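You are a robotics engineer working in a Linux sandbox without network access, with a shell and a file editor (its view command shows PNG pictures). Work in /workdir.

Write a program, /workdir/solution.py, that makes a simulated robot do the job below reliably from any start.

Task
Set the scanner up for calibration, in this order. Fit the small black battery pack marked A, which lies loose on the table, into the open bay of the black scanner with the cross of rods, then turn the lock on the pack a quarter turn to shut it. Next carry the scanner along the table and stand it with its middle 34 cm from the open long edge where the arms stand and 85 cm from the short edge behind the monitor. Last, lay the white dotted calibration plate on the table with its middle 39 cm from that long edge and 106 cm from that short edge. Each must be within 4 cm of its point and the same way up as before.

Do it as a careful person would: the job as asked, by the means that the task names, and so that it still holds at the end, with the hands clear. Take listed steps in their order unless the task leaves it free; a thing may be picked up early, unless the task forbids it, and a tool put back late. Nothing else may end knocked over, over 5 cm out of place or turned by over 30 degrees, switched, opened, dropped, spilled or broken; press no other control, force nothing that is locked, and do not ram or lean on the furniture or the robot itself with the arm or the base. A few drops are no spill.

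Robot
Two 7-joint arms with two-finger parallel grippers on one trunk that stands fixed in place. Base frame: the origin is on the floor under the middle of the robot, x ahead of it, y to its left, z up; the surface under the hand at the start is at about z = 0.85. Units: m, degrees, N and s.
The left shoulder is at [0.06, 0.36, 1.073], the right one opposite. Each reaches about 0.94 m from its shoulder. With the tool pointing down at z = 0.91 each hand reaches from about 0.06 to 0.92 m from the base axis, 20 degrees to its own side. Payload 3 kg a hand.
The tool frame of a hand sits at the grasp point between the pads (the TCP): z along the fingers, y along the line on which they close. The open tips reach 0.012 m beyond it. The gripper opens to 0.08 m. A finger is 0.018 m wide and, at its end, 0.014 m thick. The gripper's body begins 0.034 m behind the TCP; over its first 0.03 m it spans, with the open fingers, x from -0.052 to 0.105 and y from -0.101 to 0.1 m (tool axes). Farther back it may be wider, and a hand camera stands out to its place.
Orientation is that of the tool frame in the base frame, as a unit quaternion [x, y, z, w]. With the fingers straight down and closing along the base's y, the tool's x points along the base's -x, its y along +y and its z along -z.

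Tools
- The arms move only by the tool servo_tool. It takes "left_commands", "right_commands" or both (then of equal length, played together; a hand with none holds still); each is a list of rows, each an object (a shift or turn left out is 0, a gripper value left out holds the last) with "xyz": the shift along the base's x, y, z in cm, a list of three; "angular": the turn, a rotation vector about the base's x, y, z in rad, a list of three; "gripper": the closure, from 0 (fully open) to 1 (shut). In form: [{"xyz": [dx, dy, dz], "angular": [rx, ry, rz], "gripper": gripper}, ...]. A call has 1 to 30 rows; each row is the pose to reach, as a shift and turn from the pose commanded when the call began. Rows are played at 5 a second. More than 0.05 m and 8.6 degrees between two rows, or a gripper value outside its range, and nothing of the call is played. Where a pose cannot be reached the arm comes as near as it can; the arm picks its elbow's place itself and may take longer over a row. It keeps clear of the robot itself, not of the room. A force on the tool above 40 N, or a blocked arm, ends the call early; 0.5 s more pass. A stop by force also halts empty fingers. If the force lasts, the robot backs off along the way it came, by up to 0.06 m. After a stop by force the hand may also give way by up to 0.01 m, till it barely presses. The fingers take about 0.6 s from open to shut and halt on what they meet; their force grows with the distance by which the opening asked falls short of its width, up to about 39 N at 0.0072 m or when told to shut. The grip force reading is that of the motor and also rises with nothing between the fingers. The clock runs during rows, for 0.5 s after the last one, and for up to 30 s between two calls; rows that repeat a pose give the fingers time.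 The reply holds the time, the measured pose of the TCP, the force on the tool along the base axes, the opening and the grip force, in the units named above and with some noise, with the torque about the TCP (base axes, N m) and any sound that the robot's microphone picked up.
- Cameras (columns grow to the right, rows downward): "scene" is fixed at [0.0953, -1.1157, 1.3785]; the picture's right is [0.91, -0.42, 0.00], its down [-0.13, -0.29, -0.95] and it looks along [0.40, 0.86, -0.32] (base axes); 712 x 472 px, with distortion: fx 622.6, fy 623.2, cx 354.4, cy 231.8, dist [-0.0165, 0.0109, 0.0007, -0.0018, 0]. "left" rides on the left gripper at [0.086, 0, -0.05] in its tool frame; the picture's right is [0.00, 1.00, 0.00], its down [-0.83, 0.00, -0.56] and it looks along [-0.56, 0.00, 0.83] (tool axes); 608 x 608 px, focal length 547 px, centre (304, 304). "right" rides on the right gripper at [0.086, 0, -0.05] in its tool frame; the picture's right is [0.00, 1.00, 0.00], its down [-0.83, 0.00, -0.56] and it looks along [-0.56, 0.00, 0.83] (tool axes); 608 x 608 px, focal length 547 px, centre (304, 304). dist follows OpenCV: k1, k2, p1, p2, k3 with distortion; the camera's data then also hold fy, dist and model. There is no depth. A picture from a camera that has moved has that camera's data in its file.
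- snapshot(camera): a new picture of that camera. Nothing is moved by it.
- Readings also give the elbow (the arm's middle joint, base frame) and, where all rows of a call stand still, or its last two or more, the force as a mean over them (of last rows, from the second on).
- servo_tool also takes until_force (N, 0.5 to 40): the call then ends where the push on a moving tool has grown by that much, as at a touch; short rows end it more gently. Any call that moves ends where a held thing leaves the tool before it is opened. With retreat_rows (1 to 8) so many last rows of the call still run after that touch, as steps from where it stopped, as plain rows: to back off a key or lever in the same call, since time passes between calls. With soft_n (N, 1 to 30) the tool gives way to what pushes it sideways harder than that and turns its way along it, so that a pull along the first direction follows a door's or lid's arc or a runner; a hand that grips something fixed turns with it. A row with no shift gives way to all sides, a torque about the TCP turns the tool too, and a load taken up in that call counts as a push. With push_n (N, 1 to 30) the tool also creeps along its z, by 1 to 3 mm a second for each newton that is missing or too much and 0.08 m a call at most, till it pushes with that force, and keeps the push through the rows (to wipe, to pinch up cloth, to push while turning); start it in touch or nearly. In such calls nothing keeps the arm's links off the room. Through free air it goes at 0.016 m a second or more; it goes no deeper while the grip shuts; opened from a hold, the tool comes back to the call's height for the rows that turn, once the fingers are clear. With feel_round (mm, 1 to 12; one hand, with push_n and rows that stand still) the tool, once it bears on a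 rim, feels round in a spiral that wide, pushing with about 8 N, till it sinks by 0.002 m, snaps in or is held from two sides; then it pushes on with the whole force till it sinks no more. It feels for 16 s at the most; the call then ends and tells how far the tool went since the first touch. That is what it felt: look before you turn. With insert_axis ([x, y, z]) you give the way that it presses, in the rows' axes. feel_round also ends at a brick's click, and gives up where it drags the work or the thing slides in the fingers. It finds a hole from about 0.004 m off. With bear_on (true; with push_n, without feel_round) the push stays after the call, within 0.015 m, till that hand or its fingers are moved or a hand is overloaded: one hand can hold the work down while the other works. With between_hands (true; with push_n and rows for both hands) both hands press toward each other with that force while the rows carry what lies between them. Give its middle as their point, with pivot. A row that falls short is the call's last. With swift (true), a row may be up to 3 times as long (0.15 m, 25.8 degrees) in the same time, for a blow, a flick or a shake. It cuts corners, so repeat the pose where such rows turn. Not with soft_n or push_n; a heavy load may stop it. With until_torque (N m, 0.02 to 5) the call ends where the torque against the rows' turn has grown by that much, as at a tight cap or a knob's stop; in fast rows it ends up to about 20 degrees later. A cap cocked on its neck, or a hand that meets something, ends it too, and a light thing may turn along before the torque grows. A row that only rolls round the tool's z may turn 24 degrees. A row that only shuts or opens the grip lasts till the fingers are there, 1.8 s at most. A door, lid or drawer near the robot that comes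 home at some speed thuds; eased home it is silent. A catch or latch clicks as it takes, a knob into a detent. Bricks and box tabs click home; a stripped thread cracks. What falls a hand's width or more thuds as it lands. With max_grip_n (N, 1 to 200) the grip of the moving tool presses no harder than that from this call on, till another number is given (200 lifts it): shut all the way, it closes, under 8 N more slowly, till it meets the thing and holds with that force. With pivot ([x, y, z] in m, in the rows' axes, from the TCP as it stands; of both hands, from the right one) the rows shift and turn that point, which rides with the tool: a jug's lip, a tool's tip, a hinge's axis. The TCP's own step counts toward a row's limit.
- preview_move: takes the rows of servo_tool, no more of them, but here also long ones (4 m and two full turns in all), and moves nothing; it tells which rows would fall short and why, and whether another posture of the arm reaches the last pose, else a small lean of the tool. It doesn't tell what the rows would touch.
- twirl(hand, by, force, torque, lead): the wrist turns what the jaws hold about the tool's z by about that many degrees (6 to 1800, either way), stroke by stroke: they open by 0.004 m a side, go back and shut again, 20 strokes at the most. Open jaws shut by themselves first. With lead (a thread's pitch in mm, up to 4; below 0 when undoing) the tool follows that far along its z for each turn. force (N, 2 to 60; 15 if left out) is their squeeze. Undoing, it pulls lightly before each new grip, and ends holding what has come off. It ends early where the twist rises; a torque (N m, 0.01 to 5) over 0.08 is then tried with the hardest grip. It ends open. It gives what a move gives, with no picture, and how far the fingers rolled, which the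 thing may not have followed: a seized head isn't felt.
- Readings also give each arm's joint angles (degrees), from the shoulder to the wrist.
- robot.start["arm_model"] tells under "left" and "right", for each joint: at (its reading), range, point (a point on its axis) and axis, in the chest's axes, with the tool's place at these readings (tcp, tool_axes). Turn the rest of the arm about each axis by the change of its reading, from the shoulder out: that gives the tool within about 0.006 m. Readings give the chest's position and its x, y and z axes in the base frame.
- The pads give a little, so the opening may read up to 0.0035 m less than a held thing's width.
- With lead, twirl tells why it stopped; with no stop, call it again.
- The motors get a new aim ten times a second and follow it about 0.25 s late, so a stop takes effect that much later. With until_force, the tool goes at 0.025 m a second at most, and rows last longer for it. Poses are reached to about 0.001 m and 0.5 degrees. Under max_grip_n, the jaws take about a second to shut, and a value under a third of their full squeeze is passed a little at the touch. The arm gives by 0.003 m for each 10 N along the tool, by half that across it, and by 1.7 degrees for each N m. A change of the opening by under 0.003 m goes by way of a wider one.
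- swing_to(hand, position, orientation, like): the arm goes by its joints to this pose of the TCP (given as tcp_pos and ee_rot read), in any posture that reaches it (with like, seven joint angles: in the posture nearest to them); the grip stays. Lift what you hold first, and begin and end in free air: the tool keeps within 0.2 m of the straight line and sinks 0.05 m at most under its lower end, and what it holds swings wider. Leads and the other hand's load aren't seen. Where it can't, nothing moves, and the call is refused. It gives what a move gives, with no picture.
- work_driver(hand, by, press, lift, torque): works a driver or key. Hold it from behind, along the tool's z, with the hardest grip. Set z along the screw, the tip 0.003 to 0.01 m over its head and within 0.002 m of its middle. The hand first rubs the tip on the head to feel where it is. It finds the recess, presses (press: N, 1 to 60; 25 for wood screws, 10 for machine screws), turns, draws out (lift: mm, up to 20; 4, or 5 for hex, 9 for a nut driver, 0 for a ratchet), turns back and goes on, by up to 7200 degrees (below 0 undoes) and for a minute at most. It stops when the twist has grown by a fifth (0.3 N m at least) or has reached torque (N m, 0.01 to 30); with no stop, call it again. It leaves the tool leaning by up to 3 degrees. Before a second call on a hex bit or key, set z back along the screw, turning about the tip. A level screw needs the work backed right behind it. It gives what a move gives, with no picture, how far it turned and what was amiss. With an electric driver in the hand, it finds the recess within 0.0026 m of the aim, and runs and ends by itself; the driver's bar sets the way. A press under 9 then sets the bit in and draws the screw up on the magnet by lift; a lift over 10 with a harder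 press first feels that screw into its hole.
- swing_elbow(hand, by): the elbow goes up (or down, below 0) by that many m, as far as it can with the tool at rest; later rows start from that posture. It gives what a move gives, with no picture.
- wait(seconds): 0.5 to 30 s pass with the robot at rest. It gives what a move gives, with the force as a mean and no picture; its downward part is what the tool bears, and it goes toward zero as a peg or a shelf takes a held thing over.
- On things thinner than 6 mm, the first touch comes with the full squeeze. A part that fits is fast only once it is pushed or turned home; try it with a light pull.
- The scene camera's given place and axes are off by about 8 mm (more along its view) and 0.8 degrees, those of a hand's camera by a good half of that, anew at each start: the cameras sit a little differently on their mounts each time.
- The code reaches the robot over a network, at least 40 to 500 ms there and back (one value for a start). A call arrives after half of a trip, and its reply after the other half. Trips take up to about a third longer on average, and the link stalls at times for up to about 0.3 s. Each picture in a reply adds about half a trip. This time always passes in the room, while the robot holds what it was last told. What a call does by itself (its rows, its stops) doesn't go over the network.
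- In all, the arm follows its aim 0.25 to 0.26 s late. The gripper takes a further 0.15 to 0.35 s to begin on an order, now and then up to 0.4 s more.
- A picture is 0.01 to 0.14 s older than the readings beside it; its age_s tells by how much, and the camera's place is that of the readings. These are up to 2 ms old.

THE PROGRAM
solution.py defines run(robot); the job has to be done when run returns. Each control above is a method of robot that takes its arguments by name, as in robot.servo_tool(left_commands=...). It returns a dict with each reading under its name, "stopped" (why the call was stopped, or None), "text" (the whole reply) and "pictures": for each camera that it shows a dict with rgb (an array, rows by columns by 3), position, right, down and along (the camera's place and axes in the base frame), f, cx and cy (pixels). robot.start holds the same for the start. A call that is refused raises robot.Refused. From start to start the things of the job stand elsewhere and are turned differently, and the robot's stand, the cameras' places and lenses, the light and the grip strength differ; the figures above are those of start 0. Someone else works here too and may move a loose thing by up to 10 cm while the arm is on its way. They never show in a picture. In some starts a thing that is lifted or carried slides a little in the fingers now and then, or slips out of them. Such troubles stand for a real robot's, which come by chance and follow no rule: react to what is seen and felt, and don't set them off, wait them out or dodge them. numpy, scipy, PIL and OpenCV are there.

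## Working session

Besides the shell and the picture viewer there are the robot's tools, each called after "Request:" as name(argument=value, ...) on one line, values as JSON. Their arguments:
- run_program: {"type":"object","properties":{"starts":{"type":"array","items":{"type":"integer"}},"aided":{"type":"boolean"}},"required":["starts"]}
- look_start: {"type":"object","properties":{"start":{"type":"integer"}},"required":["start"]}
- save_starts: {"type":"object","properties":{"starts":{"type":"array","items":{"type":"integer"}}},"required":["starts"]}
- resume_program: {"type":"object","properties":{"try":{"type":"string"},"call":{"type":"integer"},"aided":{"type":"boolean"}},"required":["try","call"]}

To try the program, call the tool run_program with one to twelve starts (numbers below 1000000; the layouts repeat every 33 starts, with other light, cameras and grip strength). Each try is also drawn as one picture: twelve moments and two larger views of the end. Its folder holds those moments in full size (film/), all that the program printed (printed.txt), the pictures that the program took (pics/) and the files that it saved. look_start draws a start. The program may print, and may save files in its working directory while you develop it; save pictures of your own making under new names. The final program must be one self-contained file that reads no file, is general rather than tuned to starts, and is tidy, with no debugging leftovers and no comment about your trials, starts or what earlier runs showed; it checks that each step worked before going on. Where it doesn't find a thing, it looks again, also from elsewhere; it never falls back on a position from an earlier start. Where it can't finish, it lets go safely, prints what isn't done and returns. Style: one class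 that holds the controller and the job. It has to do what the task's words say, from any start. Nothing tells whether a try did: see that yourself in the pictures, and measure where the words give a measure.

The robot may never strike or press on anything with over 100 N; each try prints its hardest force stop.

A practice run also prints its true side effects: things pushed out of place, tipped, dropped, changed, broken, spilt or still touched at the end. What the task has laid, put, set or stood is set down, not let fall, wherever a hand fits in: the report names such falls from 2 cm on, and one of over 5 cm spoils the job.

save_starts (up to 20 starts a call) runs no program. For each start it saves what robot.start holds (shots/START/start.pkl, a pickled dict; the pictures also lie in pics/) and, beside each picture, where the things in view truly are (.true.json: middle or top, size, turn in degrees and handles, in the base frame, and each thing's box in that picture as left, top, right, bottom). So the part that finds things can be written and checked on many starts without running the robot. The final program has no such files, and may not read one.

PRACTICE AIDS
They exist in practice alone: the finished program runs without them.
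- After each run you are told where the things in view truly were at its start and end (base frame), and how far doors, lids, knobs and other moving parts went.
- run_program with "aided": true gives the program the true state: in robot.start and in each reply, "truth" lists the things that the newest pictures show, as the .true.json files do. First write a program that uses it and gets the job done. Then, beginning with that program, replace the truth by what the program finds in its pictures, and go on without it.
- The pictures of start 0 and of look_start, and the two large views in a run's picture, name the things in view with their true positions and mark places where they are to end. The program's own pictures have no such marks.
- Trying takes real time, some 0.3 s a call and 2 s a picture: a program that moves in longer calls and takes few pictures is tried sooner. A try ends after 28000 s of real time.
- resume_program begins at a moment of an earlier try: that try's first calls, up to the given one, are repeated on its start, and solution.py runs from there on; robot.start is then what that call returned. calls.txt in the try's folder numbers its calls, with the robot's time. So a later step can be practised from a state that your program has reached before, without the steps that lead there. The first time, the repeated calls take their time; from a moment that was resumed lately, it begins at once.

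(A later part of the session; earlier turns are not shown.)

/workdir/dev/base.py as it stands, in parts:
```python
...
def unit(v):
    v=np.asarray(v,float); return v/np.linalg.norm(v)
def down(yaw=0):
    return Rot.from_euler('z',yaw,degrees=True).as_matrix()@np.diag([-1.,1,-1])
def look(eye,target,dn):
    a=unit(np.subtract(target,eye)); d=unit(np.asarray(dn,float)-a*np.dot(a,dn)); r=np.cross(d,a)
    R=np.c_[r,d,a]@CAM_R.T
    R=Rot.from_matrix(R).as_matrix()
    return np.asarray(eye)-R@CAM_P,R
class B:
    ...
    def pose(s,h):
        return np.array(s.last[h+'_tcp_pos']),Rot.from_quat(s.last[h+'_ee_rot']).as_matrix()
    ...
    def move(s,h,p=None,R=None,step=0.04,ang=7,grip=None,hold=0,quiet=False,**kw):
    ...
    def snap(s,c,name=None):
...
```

Request:
run_program(starts=[0], aided=true)

```text
start 0: the program ran to its end; ended at 42 s after 26 calls; force stops 0; side effects: none; picture: runs/003_start0/film.png
truly, at the start (base frame, m): laser scanner middle [0.729, 0.418, 0.939], turned 40.0 degrees; scanner battery lock middle [0.6, 0.089, 0.885], turned to 90.0 degrees (shut 0.0, open 90.0); scanning table middle top [0.775, -0.07, 0.85], turned 0.0 degrees; calibration plate middle [0.638, -0.346, 0.858], turned 110.0 degrees; scanning table near end top [0.78, -0.23, 0.85], turned 0.0 degrees; battery pack middle [0.6, 0.1, 0.865], turned 0.0 degrees; upright monitor middle [0.64, 0.711, 1.185], turned 0.0 degrees
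truly, at the end (base frame, m): laser scanner middle [0.729, 0.418, 0.939], turned 40.0 degrees; scanning table middle top [0.775, -0.07, 0.85], turned 0.0 degrees; calibration plate middle [0.638, -0.346, 0.858], turned 110.0 degrees; scanning table near end top [0.78, -0.23, 0.85], turned 0.0 degrees; cell top drawer middle [0.572, -0.431, 0.672], slid to 0.0 (shut 0.0, open 0.4); upright monitor middle [0.64, 0.711, 1.185], turned 0.0 degrees; print button middle [0.722, -0.64, 0.904], slid to -0.0 (shut 0.0, open 0.003); light button middle [0.722, -0.685, 0.904], slid to -0.0 (shut 0.0, open 0.003); main switch middle [0.775, -0.68, 0.911], turned to 90.0 degrees (shut 0.0, open 90.0); emergency stop button middle [0.725, -0.748, 0.925], slid to 0.0 (shut 0.0, open 0.008)
truly, parts that move: scanner battery lock turns from 0 (shut) to 90 (open) degrees: 90 at the start, 90 to 90 on the way, 90 at the end; print button slides from 0 (shut) to 3 (open) mm: -0 at the start, -0 to -0 on the way, -0 at the end; zero button slides from 0 (shut) to 3 (open) mm: -0 at the start, -0 to -0 on the way, -0 at the end; light button slides from 0 (shut) to 3 (open) mm: -0 at the start, -0 to -0 on the way, -0 at the end; gauge lifting lever turns from 0 (shut) to 70 (open) degrees: -0 at the start, -0 to -0 on the way, -0 at the end; cell top drawer slides from 0 (shut) to 400 (open) mm: 0 at the start, 0 to 0 on the way, 0 at the end; main switch turns from 0 (shut) to 90 (open) degrees: 90 at the start, 90 to 90 on the way, 90 at the end; gauge plunger slides from 0 (shut) to 28 (open) mm: -0 at the start, -0 to -0 on the way, -0 at the end
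ft_torque: [0.01, 0.01, 0.01]
right_width: 0.0801
right_grip_force: 0.1
right_joint angles: [18.7, -7.9, -15.3, 163.5, 10.4, -9.4, -7.4]
right_elbow: [0.1003, -0.3686, 1.3971]
right joints allow a turn about the tool's z of: [190.0, -280.0]
chest position: [-0.0002, -0.0001, 1.073]
chest axes: [[1.0, -0.0001, 0.0], [0.0001, 1.0, 0.0001], [0.0, -0.0001, 1.0]]
{'stopped': None, 'text': 'right hand would fall short: row 1 (row 1: the arm is stretched; short by 0.154 m and 0.0 degrees; no clear posture reaches the last pose from here)', 'right hand would fall short': 'row 1 (row 1: the arm is stretched; short by 0.154 m and 0.0 degrees; no clear posture reaches the last pose from here)', 'truth': [{'name': 'laser scanner', 'centre': [0.729, 0.418, 0.939], 'size': [0.174, 0.159, 0.179], 'yaw': 40.0, 'tilt': 0, 'foot_top_z': [0.85, 1.029]}, {'name': 'scanner battery lock', 'centre': [0.6, 0.089, 0.885], 'handles': [[0.6, 0.089, 0.887]], 'moves': 'turns', 'axis': [0.0, 0.0, 1.0], 'pivot': [0.6, 0.089, 0.88], 'now': 90.0, 'shut_open': [0.0, 90.0]}, {'name': 'scanning table middle', 'top': [0.775, -0.07, 0.85], 'size': [0.23, 0.54], 'yaw': 0.0}, {'name': 'calibration plate', 'centre': [0.638, -0.346, 0.858], 'size': [0.13, 0.1, 0.016], 'yaw': 110.0, 'tilt': 0, 'foot_top_z': [0.85, 0.866]}, {'name': 'scanning table near end', 'top': [0.78, -0.23, 0.85], 'size': [0.2, 0.22], 'yaw': 0.0}, {'name': 'cell top drawer', 'centre': [0.572, -0.431, 0.672], 'handles': [[0.354, -0.431, 0.726]], 'moves': 'slides', 'axis': [-1.0, 0.0, 0.0], 'now': 0.0, 'shut_open': [0.0, 0.4]}, {'name': 'upright monitor', 'centre': [0.64, 0.711, 1.185], 'size': [0.37, 0.168, 0.671], 'yaw': 0.0, 'tilt': 0, 'foot_top_z': [0.85, 1.521]}, {'name': 'print button', 'centre': [0.722, -0.64, 0.904], 'handles': [[0.722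, -0.64, 0.908]], 'moves': 'slides', 'axis': [0.0, 0.0, -1.0], 'now': -0.0, 'shut_open': [0.0, 0.003]}, {'name': 'light button', 'centre': [0.722, -0.685, 0.904], 'handles': [[0.722, -0.685, 0.908]], 'moves': 'slides', 'axis': [0.0, 0.0, -1.0], 'now': -0.0, 'shut_open': [0.0, 0.003]}, {'name': 'main switch', 'centre': [0.775, -0.68, 0.911], 'handles': [[0.775, -0.68, 0.918]], 'moves': 'turns', 'axis': [0.0, 0.0, -1.0], 'pivot': [0.775, -0.68, 0.9], 'now': 90.0, 'shut_open': [0.0, 90.0]}, {'name': 'emergency stop button', 'centre': [0.725, -0.748, 0.925], 'handles': [[0.725, -0.748, 0.93]], 'moves': 'slides', 'axis': [0.0, 0.0, -1.0], 'now': 0.0, 'shut_open': [0.0, 0.008]}], 'pictures': {}}
```

```bash
cd /workdir; ls runs/003_start0 runs/003_start0/pics; head -c 7000 runs/003_start0/printed.txt; head -5 runs/003_start0/calls.txt | cut -c1-300
cat > dev/mont.py <<'E'
import sys,pickle,numpy as np
from PIL import Image
out=sys.argv[1]; cols=int(sys.argv[2]); fs=sys.argv[3:]
ims=[]
for f in fs:
    a=pickle.load(open(f,'rb'))['rgb'] if f.endswith('pkl') else np.array(Image.open(f).convert('RGB'))
    ims.append(Image.fromarray((255*(a/255.)**0.65).astype('uint8')))
w=max(i.width for i in ims);h=max(i.height for i in ims)
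W=Image.new('RGB',(cols*w,-(-len(ims)//cols)*h))
for k,i in enumerate(ims): W.paste(i,((k%cols)*w,(k//cols)*h))
if W.width>1900: W=W.resize((1900,W.height*1900//W.width),Image.LANCZOS)
W.save(out)
E
python dev/mont.py pics/a.png 3 runs/003_start0/s0[0-5].pkl; python dev/mont.py pics/b.png 3 runs/003_start0/s0[6-9].pkl runs/003_start0/s10.pkl
```

```text
runs/003_start0:
calls.txt
film
film.png
pics
printed.txt
s00.pkl
s01.pkl
s02.pkl
s03.pkl
s04.pkl
s05.pkl
s06.pkl
s07.pkl
s08.pkl
s09.pkl
s10.pkl
solution.py

runs/003_start0/pics:
000_left.json
000_left.png
000_right.json
000_right.png
000_scene.json
000_scene.png
002_left.json
002_left.png
004_left.json
004_left.png
007_left.json
007_left.png
009_left.json
009_left.png
012_left.json
012_left.png
017_left.json
017_left.png
019_left.json
019_left.png
022_left.json
022_left.png
026_left.json
026_left.png
028_right.json
028_right.png
031_right.json
031_right.png
t=1.6 left to [0.6363 0.4034 1.1506] got [0.6357 0.4034 1.1497] err 1.0mm 0.33deg F [-0.5, 1.1, 0.4] T [-0.01, 0.02, 0.03] w 0.0803 g 0.1 q [-1.6, 2.5, -1.6, 103.8, -3.9, 73.3, -2.3] stop None pics []
t=4.0 left to [0.7365 0.4047 1.1683] got [0.7166 0.405  1.1638] err 20.4mm 5.06deg F [0.6, 0.4, 0.2] T [0.06, 0.0, 0.04] w 0.0803 g 0.1 q [-1.7, 46.9, -1.8, 31.3, -3.4, 121.8, -4.1] stop None pics []
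t=8.0 left to [0.7218 0.3348 1.148 ] got [0.7217 0.3348 1.149 ] err 1.0mm 0.35deg F [0.2, 0.1, 0.7] T [0.02, 0.0, -0.02] w 0.0803 g 0.1 q [10.6, 17.9, -10.5, 83.8, 4.6, 76.6, 89.9] stop None pics []
t=10.7 left to [0.6473 0.3197 1.0973] got [0.6475 0.3191 1.0985] err 1.3mm 0.25deg F [-0.6, 0.4, -0.2] T [0.01, -0.02, -0.04] w 0.0803 g 0.0 q [15.1, 2.5, -7.1, 113.7, -18.5, 58.3, 61.6] stop None pics []
t=14.9 left to [0.7896 0.3598 1.1483] got [0.789  0.3589 1.1496] err 1.7mm 0.09deg F [-0.1, -0.8, 0.3] T [0.03, -0.02, -0.02] w 0.0803 g 0.0 q [30.5, 52.2, -68.3, 51.4, 49.3, 98.7, 118.5] stop None pics []
time: 14.9
left_tcp_pos: [0.789, 0.3589, 1.1496]
left_ee_rot: [0.924, -0.382, 0.008, 0.008]
left_force: [-0.1, -0.8, 0.3]
left_ft_torque: [0.03, -0.02, -0.02]
left_width: 0.0803
left_grip_force: 0.0
left_joint angles: [30.5, 52.2, -68.3, 51.4, 49.3, 98.7, 118.5]
left_elbow: [0.3285, 0.2905, 1.2421]
right_tcp_pos: [0.6199, -0.1352, 1.2322]
right_ee_rot: [0.0, 1.0, 0.0, 0.0]
right_force: [-0.1, 0.1, -0.6]
right_ft_torque: [-0.01, -0.01, 0.01]
right_width: 0.0801
right_grip_force: 0.0
right_joint angles: [17.5, 8.5, 4.9, 84.1, -0.7, 87.5, 22.3]
right_elbow: [0.1803, -0.3125, 1.3728]
left joints allow a turn about the tool's z of: [340.0, 0.0]
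chest position: [-0.0002, 0.0, 1.073]
chest axes: [[1.0, -0.0002, 0.0001], [0.0002, 1.0, 0.0], [-0.0001, 0.0, 1.0]]
t=18.3 left to [0.6  0.25 1.2 ] got [0.5997 0.2493 1.2003] err 0.8mm 0.15deg F [0.4, 0.3, -0.1] T [0.0, 0.0, -0.03] w 0.0803 g 0.0 q [100.8, 22.0, -101.7, 101.3, 21.6, 83.7, 55.9] stop None pics []
t=20.2 right to [ 0.55 -0.35  1.2 ] got [ 0.5503 -0.3491  1.2012] err 1.5mm 0.28deg F [-0.4, 0.4, -0.3] T [-0.03, 0.0, 0.03] w 0.0801 g 0.1 q [7.2, -13.1, -5.4, 113.9, -1.1, 79.1, 2.1] stop None pics []
t=22.9 left to [0.584  0.1    0.9768] got [0.5842 0.0992 0.978 ] err 1.5mm 0.28deg F [0.4, -0.5, -0.6] T [0.01, 0.01, -0.04] w 0.0803 g 0.0 q [82.6, 25.4, -61.1, 114.1, 27.2, 58.2, 8.2] stop None pics []
t=24.8 left to [0.6338 0.1    0.9463] got [0.6333 0.0993 0.9471] err 1.2mm 0.36deg F [-0.6, -0.4, 0.4] T [0.0, 0.02, -0.04] w 0.0803 g 0.0 q [52.5, 47.0, -45.1, 77.8, 35.6, 95.9, 4.4] stop None pics []
t=28.8 left to [0.6    0.1275 0.9633] got [0.5999 0.1271 0.9641] err 0.9mm 0.41deg F [0.8, -0.7, 0.9] T [-0.02, 0.0, 0.0] w 0.0803 g 0.0 q [60.0, 16.3, -39.7, 119.1, 25.1, 47.5, -85.1] stop None pics []
t=32.4 left to [0.5 0.3 1.2] got [0.5003 0.3003 1.2016] err 1.7mm 0.32deg F [-0.1, 0.1, -0.2] T [0.01, 0.02, -0.02] w 0.0803 g 0.0 q [49.6, -26.3, -33.9, 121.1, -14.6, 81.5, 20.9] stop None pics []
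t=35.8 left to [0.4233 0.433  1.2953] got [0.4232 0.4326 1.2964] err 1.2mm 0.39deg F [-0.4, -0.3, -0.7] T [0.01, 0.01, -0.01] w 0.0803 g 0.2 q [22.3, -37.2, -23.0, 117.7, -10.8, 93.5, 92.4] stop None pics []
t=38.4 right to [ 0.6565 -0.3486  1.0182] got [ 0.6561 -0.3496  1.0177] err 1.2mm 0.10deg F [0.7, 0.8, -0.8] T [0.04, 0.01, 0.02] w 0.0801 g 0.1 q [5.1, 27.5, -5.7, 85.5, 3.4, 92.4, -1.4] stop None pics []
t=41.3 right to [ 0.5193 -0.3502  0.9555] got [ 0.5184 -0.3498  0.9553] err 1.1mm 0.38deg F [0.2, -0.3, 0.5] T [0.01, 0.01, 0.01] w 0.0801 g 0.1 q [18.7, -7.9, -15.3, 163.5, 10.4, -9.4, -7.4] stop None pics []
time: 41.3
left_tcp_pos: [0.4233, 0.4323, 1.2963]
left_ee_rot: [0.708, -0.705, 0.039, -0.002]
left_force: [-0.3, -0.3, -0.7]
left_ft_torque: [0.04, -0.04, 0.01]
left_width: 0.0803
left_grip_force: 0.1
left_joint angles: [22.3, -37.2, -23.0, 117.7, -10.8, 93.6, 92.3]
left_elbow: [-0.0503, 0.4398, 1.3729]
right_tcp_pos: [0.5184, -0.3498, 0.9553]
right_ee_rot: [0.004, 0.958, 0.019, 0.287]
right_force: [0.2, -0.3, 0.5]
right_ft_torque: [0.01, 0.01, 0.01]
right_width: 0.0801
right_grip_force: 0.1
right_joint angles: [18.7, -7.9, -15.3, 163.5, 10.4, -9.4, -7.4]
right_elbow: [0.1003, -0.3686, 1.3971]
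right joints allow a turn about the tool's z of: [190.0, -280.0]
chest position: [-0.0002, -0.0001, 1.073]
chest axes: [[1.0, -0.0001, 0.0], [0.0001, 1.0, 0.0001], [0.0, -0.0001, 1.0]]
{'stopped': None, 'text': 'right hand would fall short: row 1 (row 1: the arm is stretched; short by 0.154 m and 0.0 degrees; no clear posture reaches the last pose from here)', 'right hand would fall short': 'row 1 (row 1: the arm is stretched; short by 0.154 m and 0.0 degrees; no clear posture reaches the last pose from here)', 'truth': [{'name': 'laser scanner', 'centre': [0.729, 0.418, 0.939], 'size': [0.174, 0.159, 0.179], 'yaw': 40.0, 'tilt': 0, 'foot_top_z': [0.85, 1.029]}, {'name': 'scanner battery lock', 'centre': [0.6, 0.089, 0.885], 'handles': [[0.6, 0.089, 0.887]], 'moves': 'turns', 'axis': [0.0, 0.0, 1.0], 'pivot': [0.6, 0.089, 0.88], 'now': 90.0, 'shut_open': [0.0, 90.0]}, {'name': 'scanning table middle', 'top': [0.775, -0.07, 0.85], 'size': [0.23, 0.54], 'yaw': 0.0}, {'name': 'calibration plate', 'centre': [0.638, -0.346, 0.858], 'size': [0.13, 0.1, 0.016], 'yaw': 110.0, 'tilt': 0, 'foot_top_z': [0.85, 0.866]}, {'name': 'scanning table near end', 'top': [0.78, -0.23, 0.85], 'size': [0.2, 0.22], 'yaw': 0.0}, {'name': 'cell top drawer', 'centre': [0.572, -0.431, 0.672], 'handles': [[0.354, -0.431, 0.726]], 'moves': 'slides', 'axis': [-1.0, 0.0, 0.0], 'now': 0.0, 'shut_open': [0.0, 0.4]}, {'name': 'upright monitor', 'centre': [0.64, 0.711, 1.185], 'size': [0.37, 0.168, 0.671], 'yaw': 0.0, 'tilt': 0, 'foot_top_z': [0.85, 1.521]}, {'name': 'print button', 'centre': [0.722, -0.64, 0.904], 'handles': [[0.722, -0.64, 0.908]], 'moves': 'slides', 'axis': [0.0, 0.0, -1.0], 'now': -0.0, 'shut_open': [0.0, 0.003]}, {'name': 'light button', 'centre': [0.722, -0.685, 0.904], 'handles': [[0.722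, -0.685, 0.908]], 'moves': 'slides', 'axis': [0.0, 0.0, -1.0], 'now': -0.0, 'shut_open': [0.0, 0.003]}, {'name': 'main switch', 'centre': [0.775, -0.68, 0.911], 'handles': [[0.775, -0.68, 0.918]], 'moves': 'turns', 'axis': [0.0, 0.0, -1.0], 'pivot': [0.775, -0.68, 0.9], 'now': 90.0, 'shut_open': [0.0, 90.0]}, {'name': 'emergency stop button', 'centre': [0.725, -0.748, 0.925], 'handles': [[0.725, -0.748, 0.93]], 'moves': 'slides', 'axis': [0.0, 0.0, -1.0], 'now': 0.0, 'shut_open': [0.0, 0.008]}], 'pictures': {}}
1 1.6 s servo_tool
2 1.9 s snapshot
3 4.0 s servo_tool
4 4.2 s snapshot
5 8.0 s servo_tool
```

View /workdir/pics/a.png

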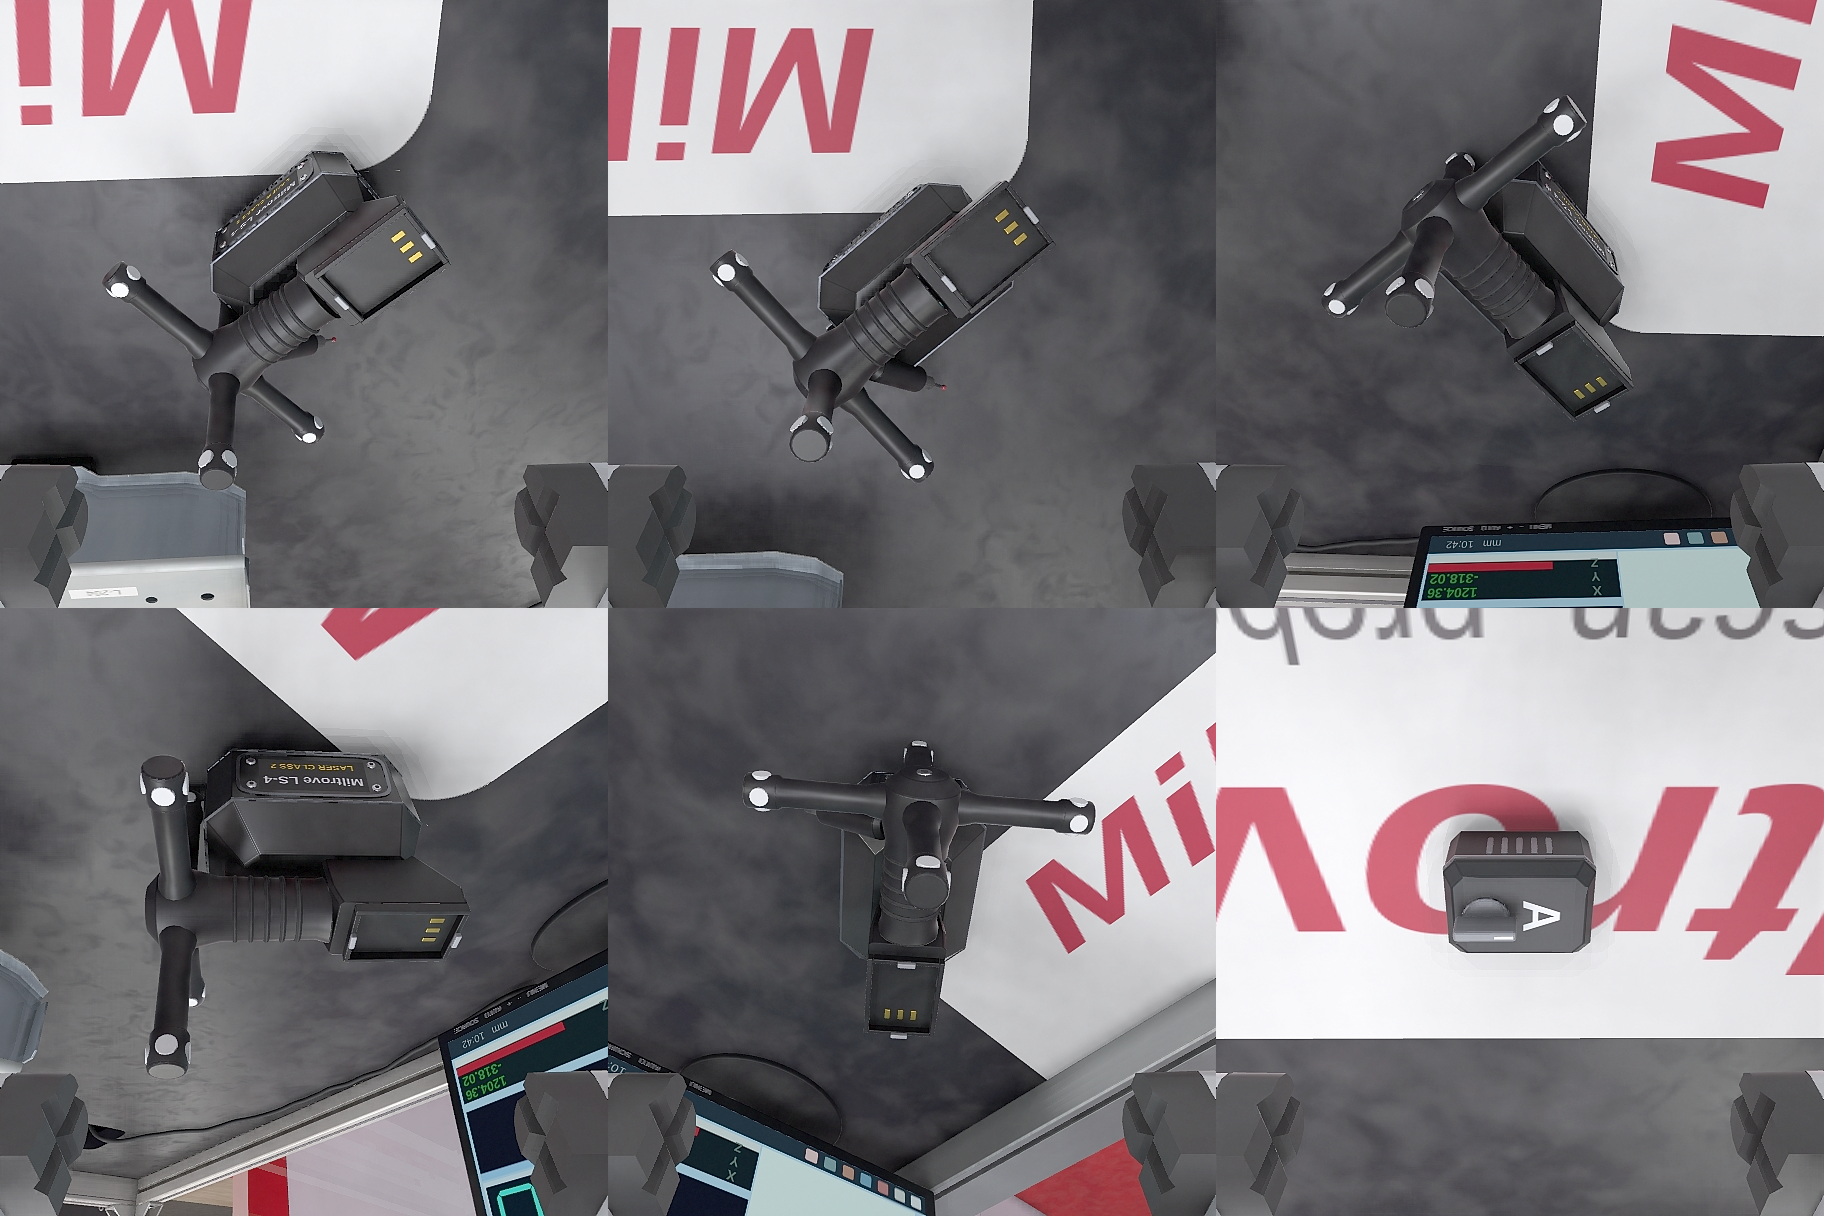

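View /workdir/pics/b.png

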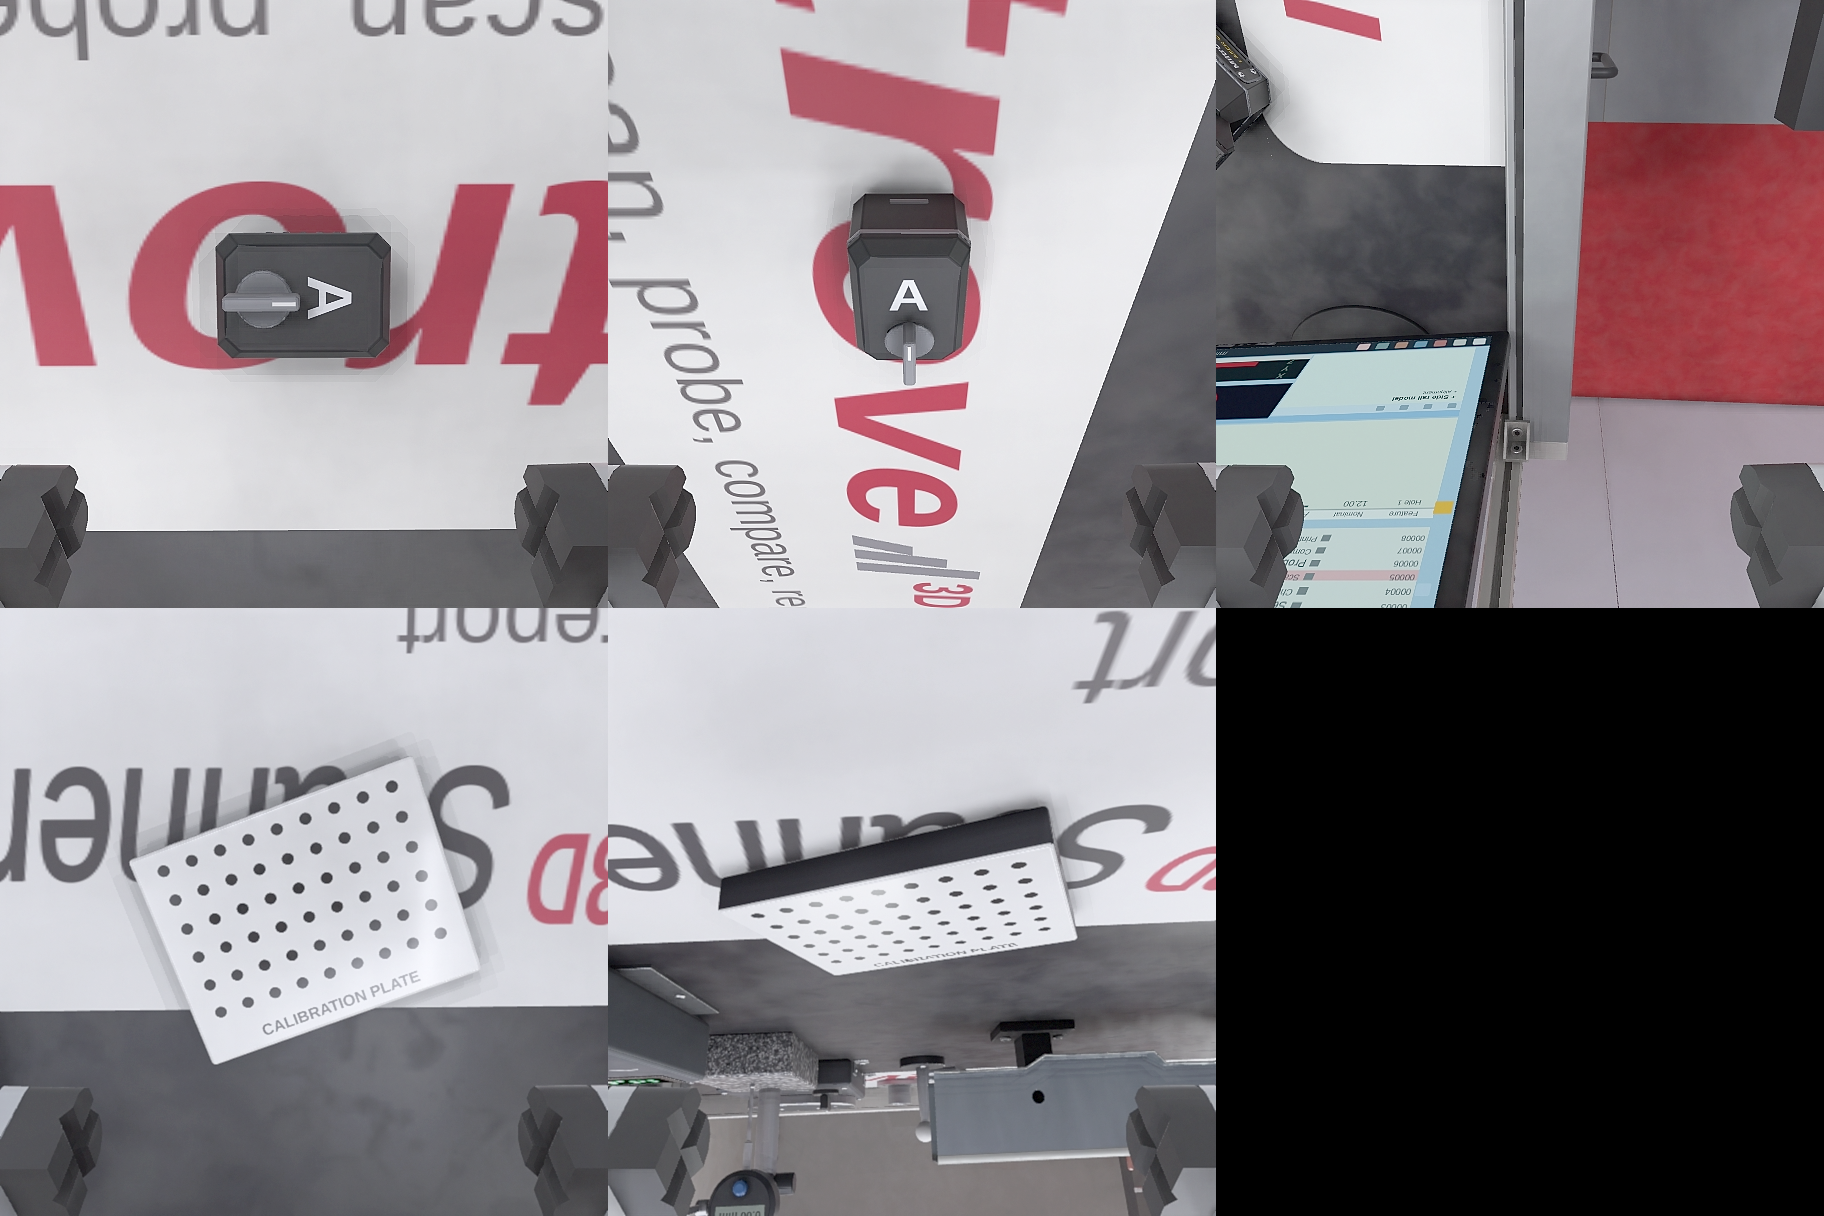

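```bash
cd /workdir; cat > dev/crop.py <<'E'
import pickle,numpy as np,cv2
def crop(pic,cx,cy,r,k,g=0.55,grid=True):
    a=pic['rgb']; M=np.array([[k,0,-(cx-r)*k],[0,k,-(cy-r)*k]],float)
    o=cv2.warpAffine(a,M,(int(2*r*k),int(2*r*k)),flags=cv2.INTER_CUBIC)
    o=(255*np.clip(o/200.,0,1)**g).astype('uint8')
    if grid:
      for v in range(0,700,20):
        x=int((v-(cx-r))*k); y=int((v-(cy-r))*k)
        cv2.line(o,(x,0),(x,8),(255,255,0)); cv2.putText(o,str(v),(x-10,20),0,0.35,(255,255,0))
        cv2.line(o,(0,y),(8,y),(255,255,0)); cv2.putText(o,str(v),(10,y+4),0,0.35,(255,255,0))
    return o
def save(n,ims,cols):
    ims=list(ims)
    while len(ims)%cols: ims.append(np.zeros_like(ims[0]))
    cv2.imwrite(n,np.vstack([np.hstack(ims[i:i+cols]) for i in range(0,len(ims),cols)])[...,::-1])
E
python - <<'E'
import sys; sys.path.insert(0,'dev')
from crop import *
P=[pickle.load(open(f'runs/003_start0/s{i:02d}.pkl','rb')) for i in range(11)]
save('pics/a.png',[crop(P[i],x,y,100,3) for i,x,y in[(0,375,260),(1,375,250),(2,355,355),(3,395,305),(4,295,375),(6,303,295)]],3)
for p in P: 
    t,R=p['tcp']; print(np.round(R.T@(p['position']-t),4), np.round(R.T@p['along'],4),np.round(R.T@p['right'],4),p['age_s'],p['f'])
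E
```

```text
[ 0.0865 -0.0007 -0.05  ] [-0.5616  0.0014  0.8273] [-7.e-04  1.e+00 -2.e-03] 0.102 546.8
[ 0.0868 -0.0009 -0.0505] [-0.5611  0.0019  0.8277] [-3.0e-04  1.0e+00 -2.5e-03] 0.105 546.8
[ 0.0865 -0.     -0.0501] [-5.642e-01 -1.000e-04  8.257e-01] [-0.0021  0.9999 -0.0013] 0.086 546.8
[ 0.0865 -0.0003 -0.0505] [-5.622e-01 -4.000e-04  8.270e-01] [-1.e-03  1.e+00 -3.e-04] 0.084 546.8
[ 0.0865  0.0006 -0.0498] [-0.5634 -0.0012  0.8262] [-1.1e-03  1.0e+00  7.0e-04] 0.095 546.8
[ 0.0863 -0.0002 -0.0501] [-5.616e-01  7.000e-04  8.273e-01] [-4.e-04  1.e+00 -1.e-03] 0.086 546.8
[ 0.086  -0.0006 -0.0499] [-0.5624  0.0009  0.8269] [-1.0e-04  1.0e+00 -1.2e-03] 0.104 546.8
[ 0.0857 -0.0003 -0.0498] [-0.5609 -0.0015  0.8279] [-1.0e-04  1.0e+00  1.8e-03] 0.079 546.8
[ 0.0867 -0.     -0.05  ] [-5.640e-01 -5.000e-04  8.258e-01] [-0.0024  0.9999 -0.0011] 0.093 546.8
[ 0.0848  0.0003 -0.0505] [-0.5635  0.0018  0.826 ] [-6.0e-04  1.0e+00 -2.7e-03] 0.098 546.8
[ 0.0855  0.0007 -0.0491] [-5.612e-01 -8.000e-04  8.276e-01] [-2.700e-03  9.999e-01 -8.000e-04] 0.095 546.8
```

View /workdir/pics/a.png

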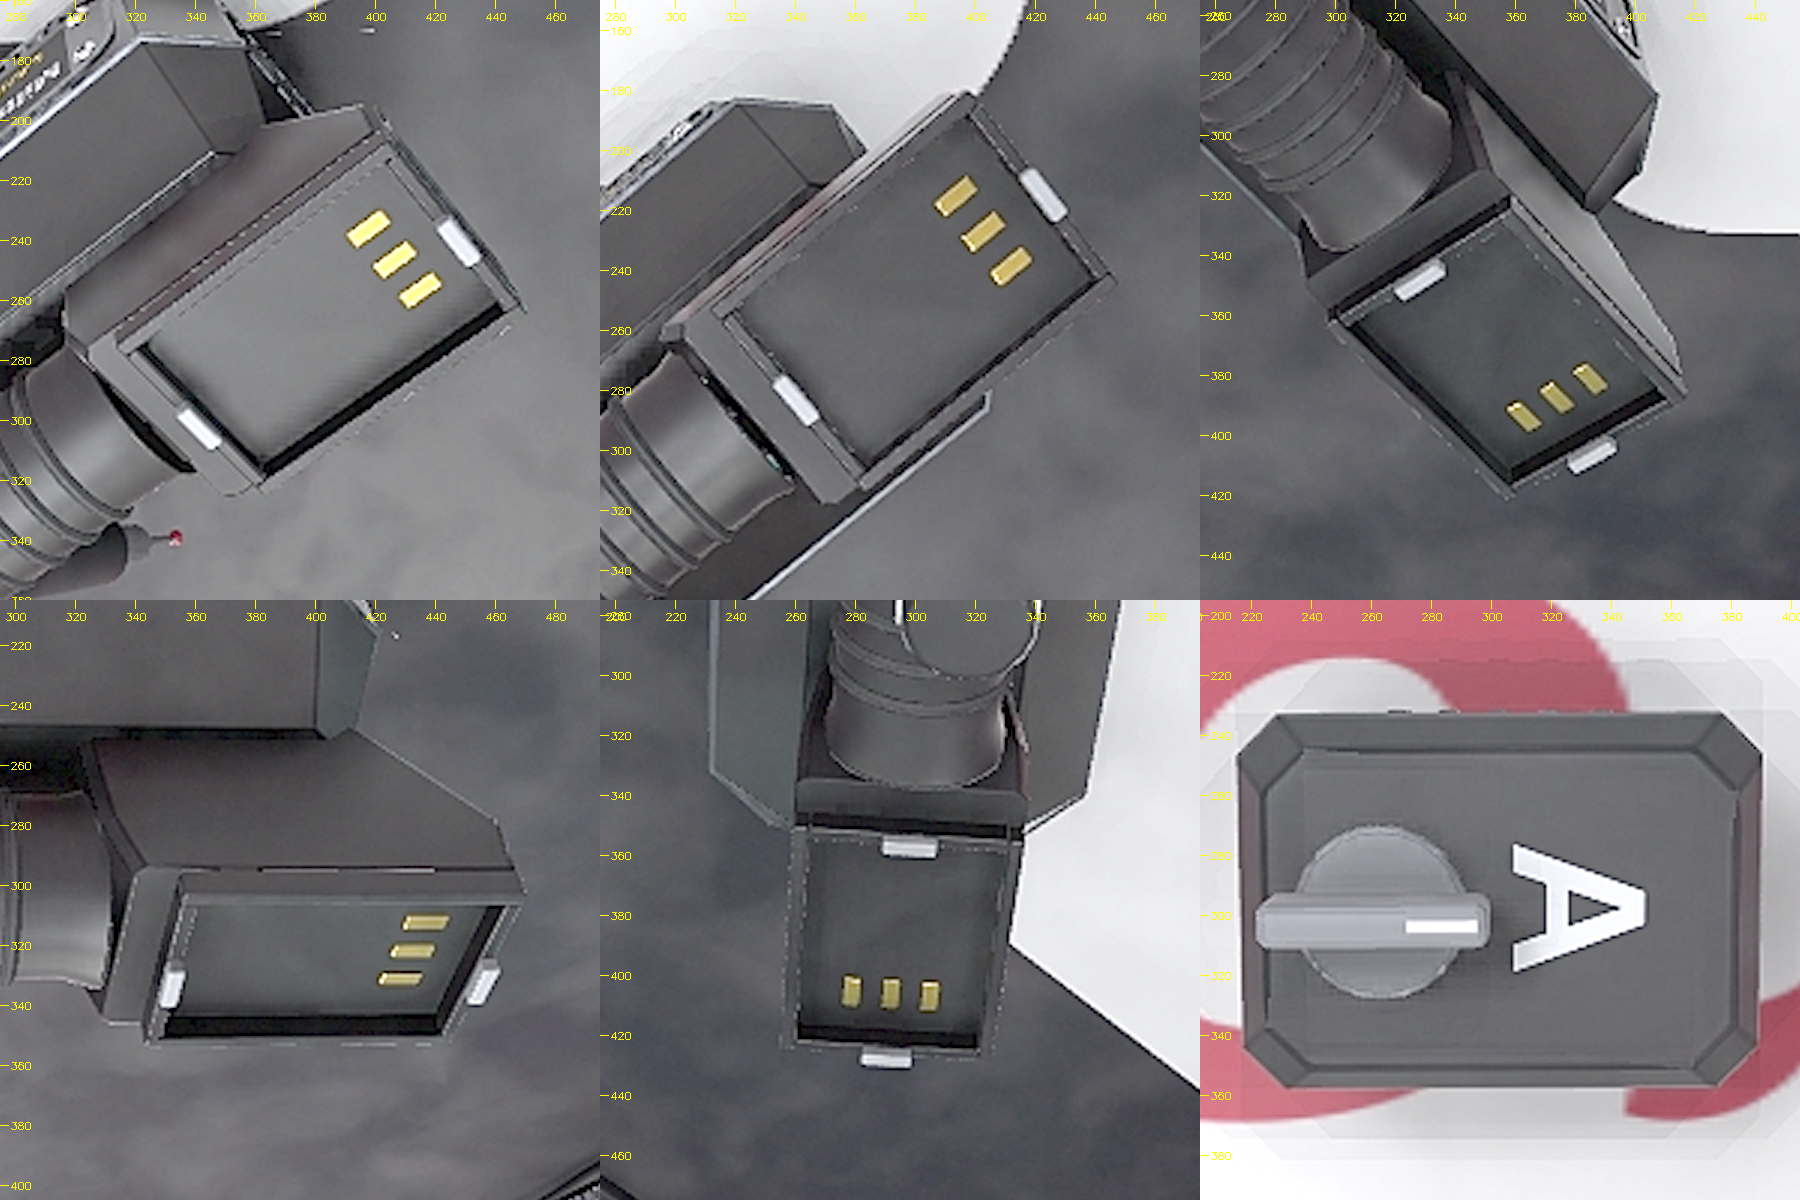

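```bash
cd /workdir; cat > dev/ba0.py <<'E'
import pickle,numpy as np,cv2
from scipy.optimize import least_squares
from scipy.spatial.transform import Rotation as Rot
np.set_printoptions(precision=4,suppress=True,linewidth=160)
P=[pickle.load(open(f'runs/003_start0/s{i:02d}.pkl','rb')) for i in range(11)]
cen={0:(375,260),1:(375,250),2:(355,355),3:(395,305),4:(295,375),6:(303,295)}
def px(i,X,Y): return np.array([cen[i][0]-100+(X%600)/3,cen[i][1]-100+(Y%600)/3])
obs={
'g0':{0:(367,228),1:(956,195),2:(1590,378),3:(425,922),4:(930,994)},
'g1':{0:(394,259),1:(983,231),2:(1557,397),3:(412,950),4:(891,993)},
'g2':{0:(420,290),1:(1011,266),2:(1523,416),3:(400,978),4:(852,992)},
'cf':{0:(458,243),1:(1044,195),2:(1592,457),3:(483,985),4:(886,1058)},
'cn':{0:(199,428),1:(796,400),2:(1420,279),3:(172,988),4:(910,847)},
'r0':{0:(391,139),1:(974,94),2:(1688,396),3:(524,895),4:(993,1058)},
'r1':{0:(526,310),1:(1117,280),2:(1507,497),3:(446,1043),4:(782,1047)},
'r2':{0:(260,493),1:(866,490),2:(1330,319),3:(143,1047),4:(794,832)},
'r3':{0:(118,347),1:(722,313),2:(1511,197),3:(181,893),4:(1021,842)},
}
O=[]
for n,d in obs.items():
    for i,(X,Y) in d.items():
        u=px(i,X,Y)
        if n[0] in 'gc':
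            a=P[i]['rgb'].astype(float); g=a[...,0]+a[...,1]
            v=g[int(round(u[1])),int(round(u[0]))]
            m=(g>(v+70)/2).astype('uint8'); _,L,st,c=cv2.connectedComponentsWithStats(m,connectivity=4)
            u2=c[L[int(round(u[1])),int(round(u[0]))]]; u=u2
        O.append((list(obs).index(n),i,u,1 if n[0] in'gc' else .3))
def proj(p,m,X):
    R=np.c_[p['right'],p['down'],p['along']]
    c=Rot.from_rotvec(m[3:6]).inv().apply(R.T@(X-p['position'])-m[:3])
    return p['f']*c[:2]/c[2]+303.5
def res(x):
    X=x[6:].reshape(-1,3)
    return np.concatenate([w*(proj(P[i],x[:6],X[k])-u)/0.3 for k,i,u,w in O]+[x[:3]/0.004,x[3:6]/0.008])
x0=np.r_[np.zeros(6),np.tile([.7,.45,.96],len(obs))]
r=least_squares(res,x0); print(r.x[:6],np.sqrt(np.mean(r.fun**2))*.3)
print(np.sqrt(np.diag(np.linalg.inv(r.jac.T@r.jac)))[:9])
Rz=Rot.from_euler('z',40,degrees=True).as_matrix()
for n,X in zip(obs,r.x[6:].reshape(-1,3)): print(n,X,Rz.T@(X-[.729,.418,.85]))
E
python dev/ba0.py
```

```text
[ 0.0017  0.0057 -0.0051  0.0104 -0.0044 -0.0001] 0.24767233490103224
[0.0012 0.0011 0.0033 0.0035 0.0037 0.0045 0.0006 0.0005 0.0003]
g0 [0.6787 0.4648 0.957 ] [-0.0084  0.0682  0.107 ]
g1 [0.685  0.4701 0.9568] [-0.0002  0.0681  0.1068]
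g2 [0.6912 0.4752 0.9569] [0.0078 0.0681 0.1069]
cf [0.678  0.4784 0.9649] [-0.0003  0.079   0.1149]
cn [0.7134 0.4357 0.9652] [-0.0006  0.0236  0.1152]
r0 [0.6605 0.4658 0.9615] [-0.0218  0.0807  0.1115]
r1 [0.6937 0.4931 0.9616] [0.0213 0.0802 0.1116]
r2 [0.7304 0.4485 0.9623] [0.0207 0.0224 0.1123]
r3 [0.6978 0.4215 0.9608] [-0.0216  0.0228  0.1108]
```

```bash
cd /workdir; sed -i 's/ pics {list(s.last.get(.pictures.,{}))}//' dev/base.py; cat > dev/e2.py <<'E'
def run(robot):
    b=B(robot)
    Rz=Rot.from_euler('z',40,degrees=True).as_matrix(); S=np.array([.729,.418,.85])
    b.move('right',[0.55,-0.35,1.2],down(0))
    for e,t in [((-0.30,0,0.20),(0,0,0.09)),((-0.28,-0.06,0.16),(0,0,0.10))]:
        b.move('left',*look(S+Rz@e,S+Rz@t,(0,0,1)),hold=2); b.snap('left')
    b.move('left',[0.56,0.15,1.05],down(-30))
    b.move('left',[0.6,0.1,0.96],down(-90),hold=2); b.snap('left')
    b.move('left',[0.6,0.1,0.874],down(-90),step=0.02,hold=2); b.snap('left')
    b.move('left',grip=1,hold=2); b.snap('left')
    b.move('left',[0.6,0.1,0.96],down(-90),hold=4); b.snap('left')
    b.move('left',[0.55,0.15,1.2],down(0),hold=2)
    b.move('right',*look((0.52,-0.17,1.24),(0.52,0.15,1.24),(0,0,1)),hold=2); b.snap('right'); print(b.pose('left'))
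    b.move('left',[0.55,0.15,1.2],down(-90),hold=2); b.snap('right'); print(b.pose('left'))
    b.move('left',[0.55,0.05,1.22],Rot.from_euler('x',-70,degrees=True).as_matrix()@down(-90),hold=2); b.snap('right')
    b.move('left',[0.55,0.2,1.2],down(-90),hold=2)
    # plate
    def plate():
        o=robot.snapshot(camera='scene')
        print([t for t in o['truth'] if 'plate' in t['name']])
    pl=np.array([0.638,-0.346,0.866]); Rp=Rot.from_euler('z',110,degrees=True).as_matrix()
    c=pl+Rp@[-0.065,0.05,0]; u=Rp@unit([1,-1,0]); yaw=np.degrees(np.arctan2(u[1],u[0]))
    g=c+u*0.027
    b.move('right',[0.55,-0.3,1.15],down(yaw))
    b.move('right',g+[0,0,0.05],down(yaw),hold=1)
    b.move('right',g+[0,0,-0.002],down(yaw),step=0.01,hold=1,until_force=8); b.snap('right')
    b.move('right',grip=1,hold=4); b.snap('right'); plate()
    b.move('right',g+[0,0,0.015],down(yaw),step=0.004,hold=4); b.snap('right'); plate()
    b.move('right',g+[0,0,0.0],down(yaw),step=0.004,hold=1)
    b.move('right',grip=0,hold=2)
    b.move('right',g+[0,0,0.05],down(yaw),hold=1); plate()
E
cat dev/base.py dev/e2.py > solution.py
```

```text
(no output)
```

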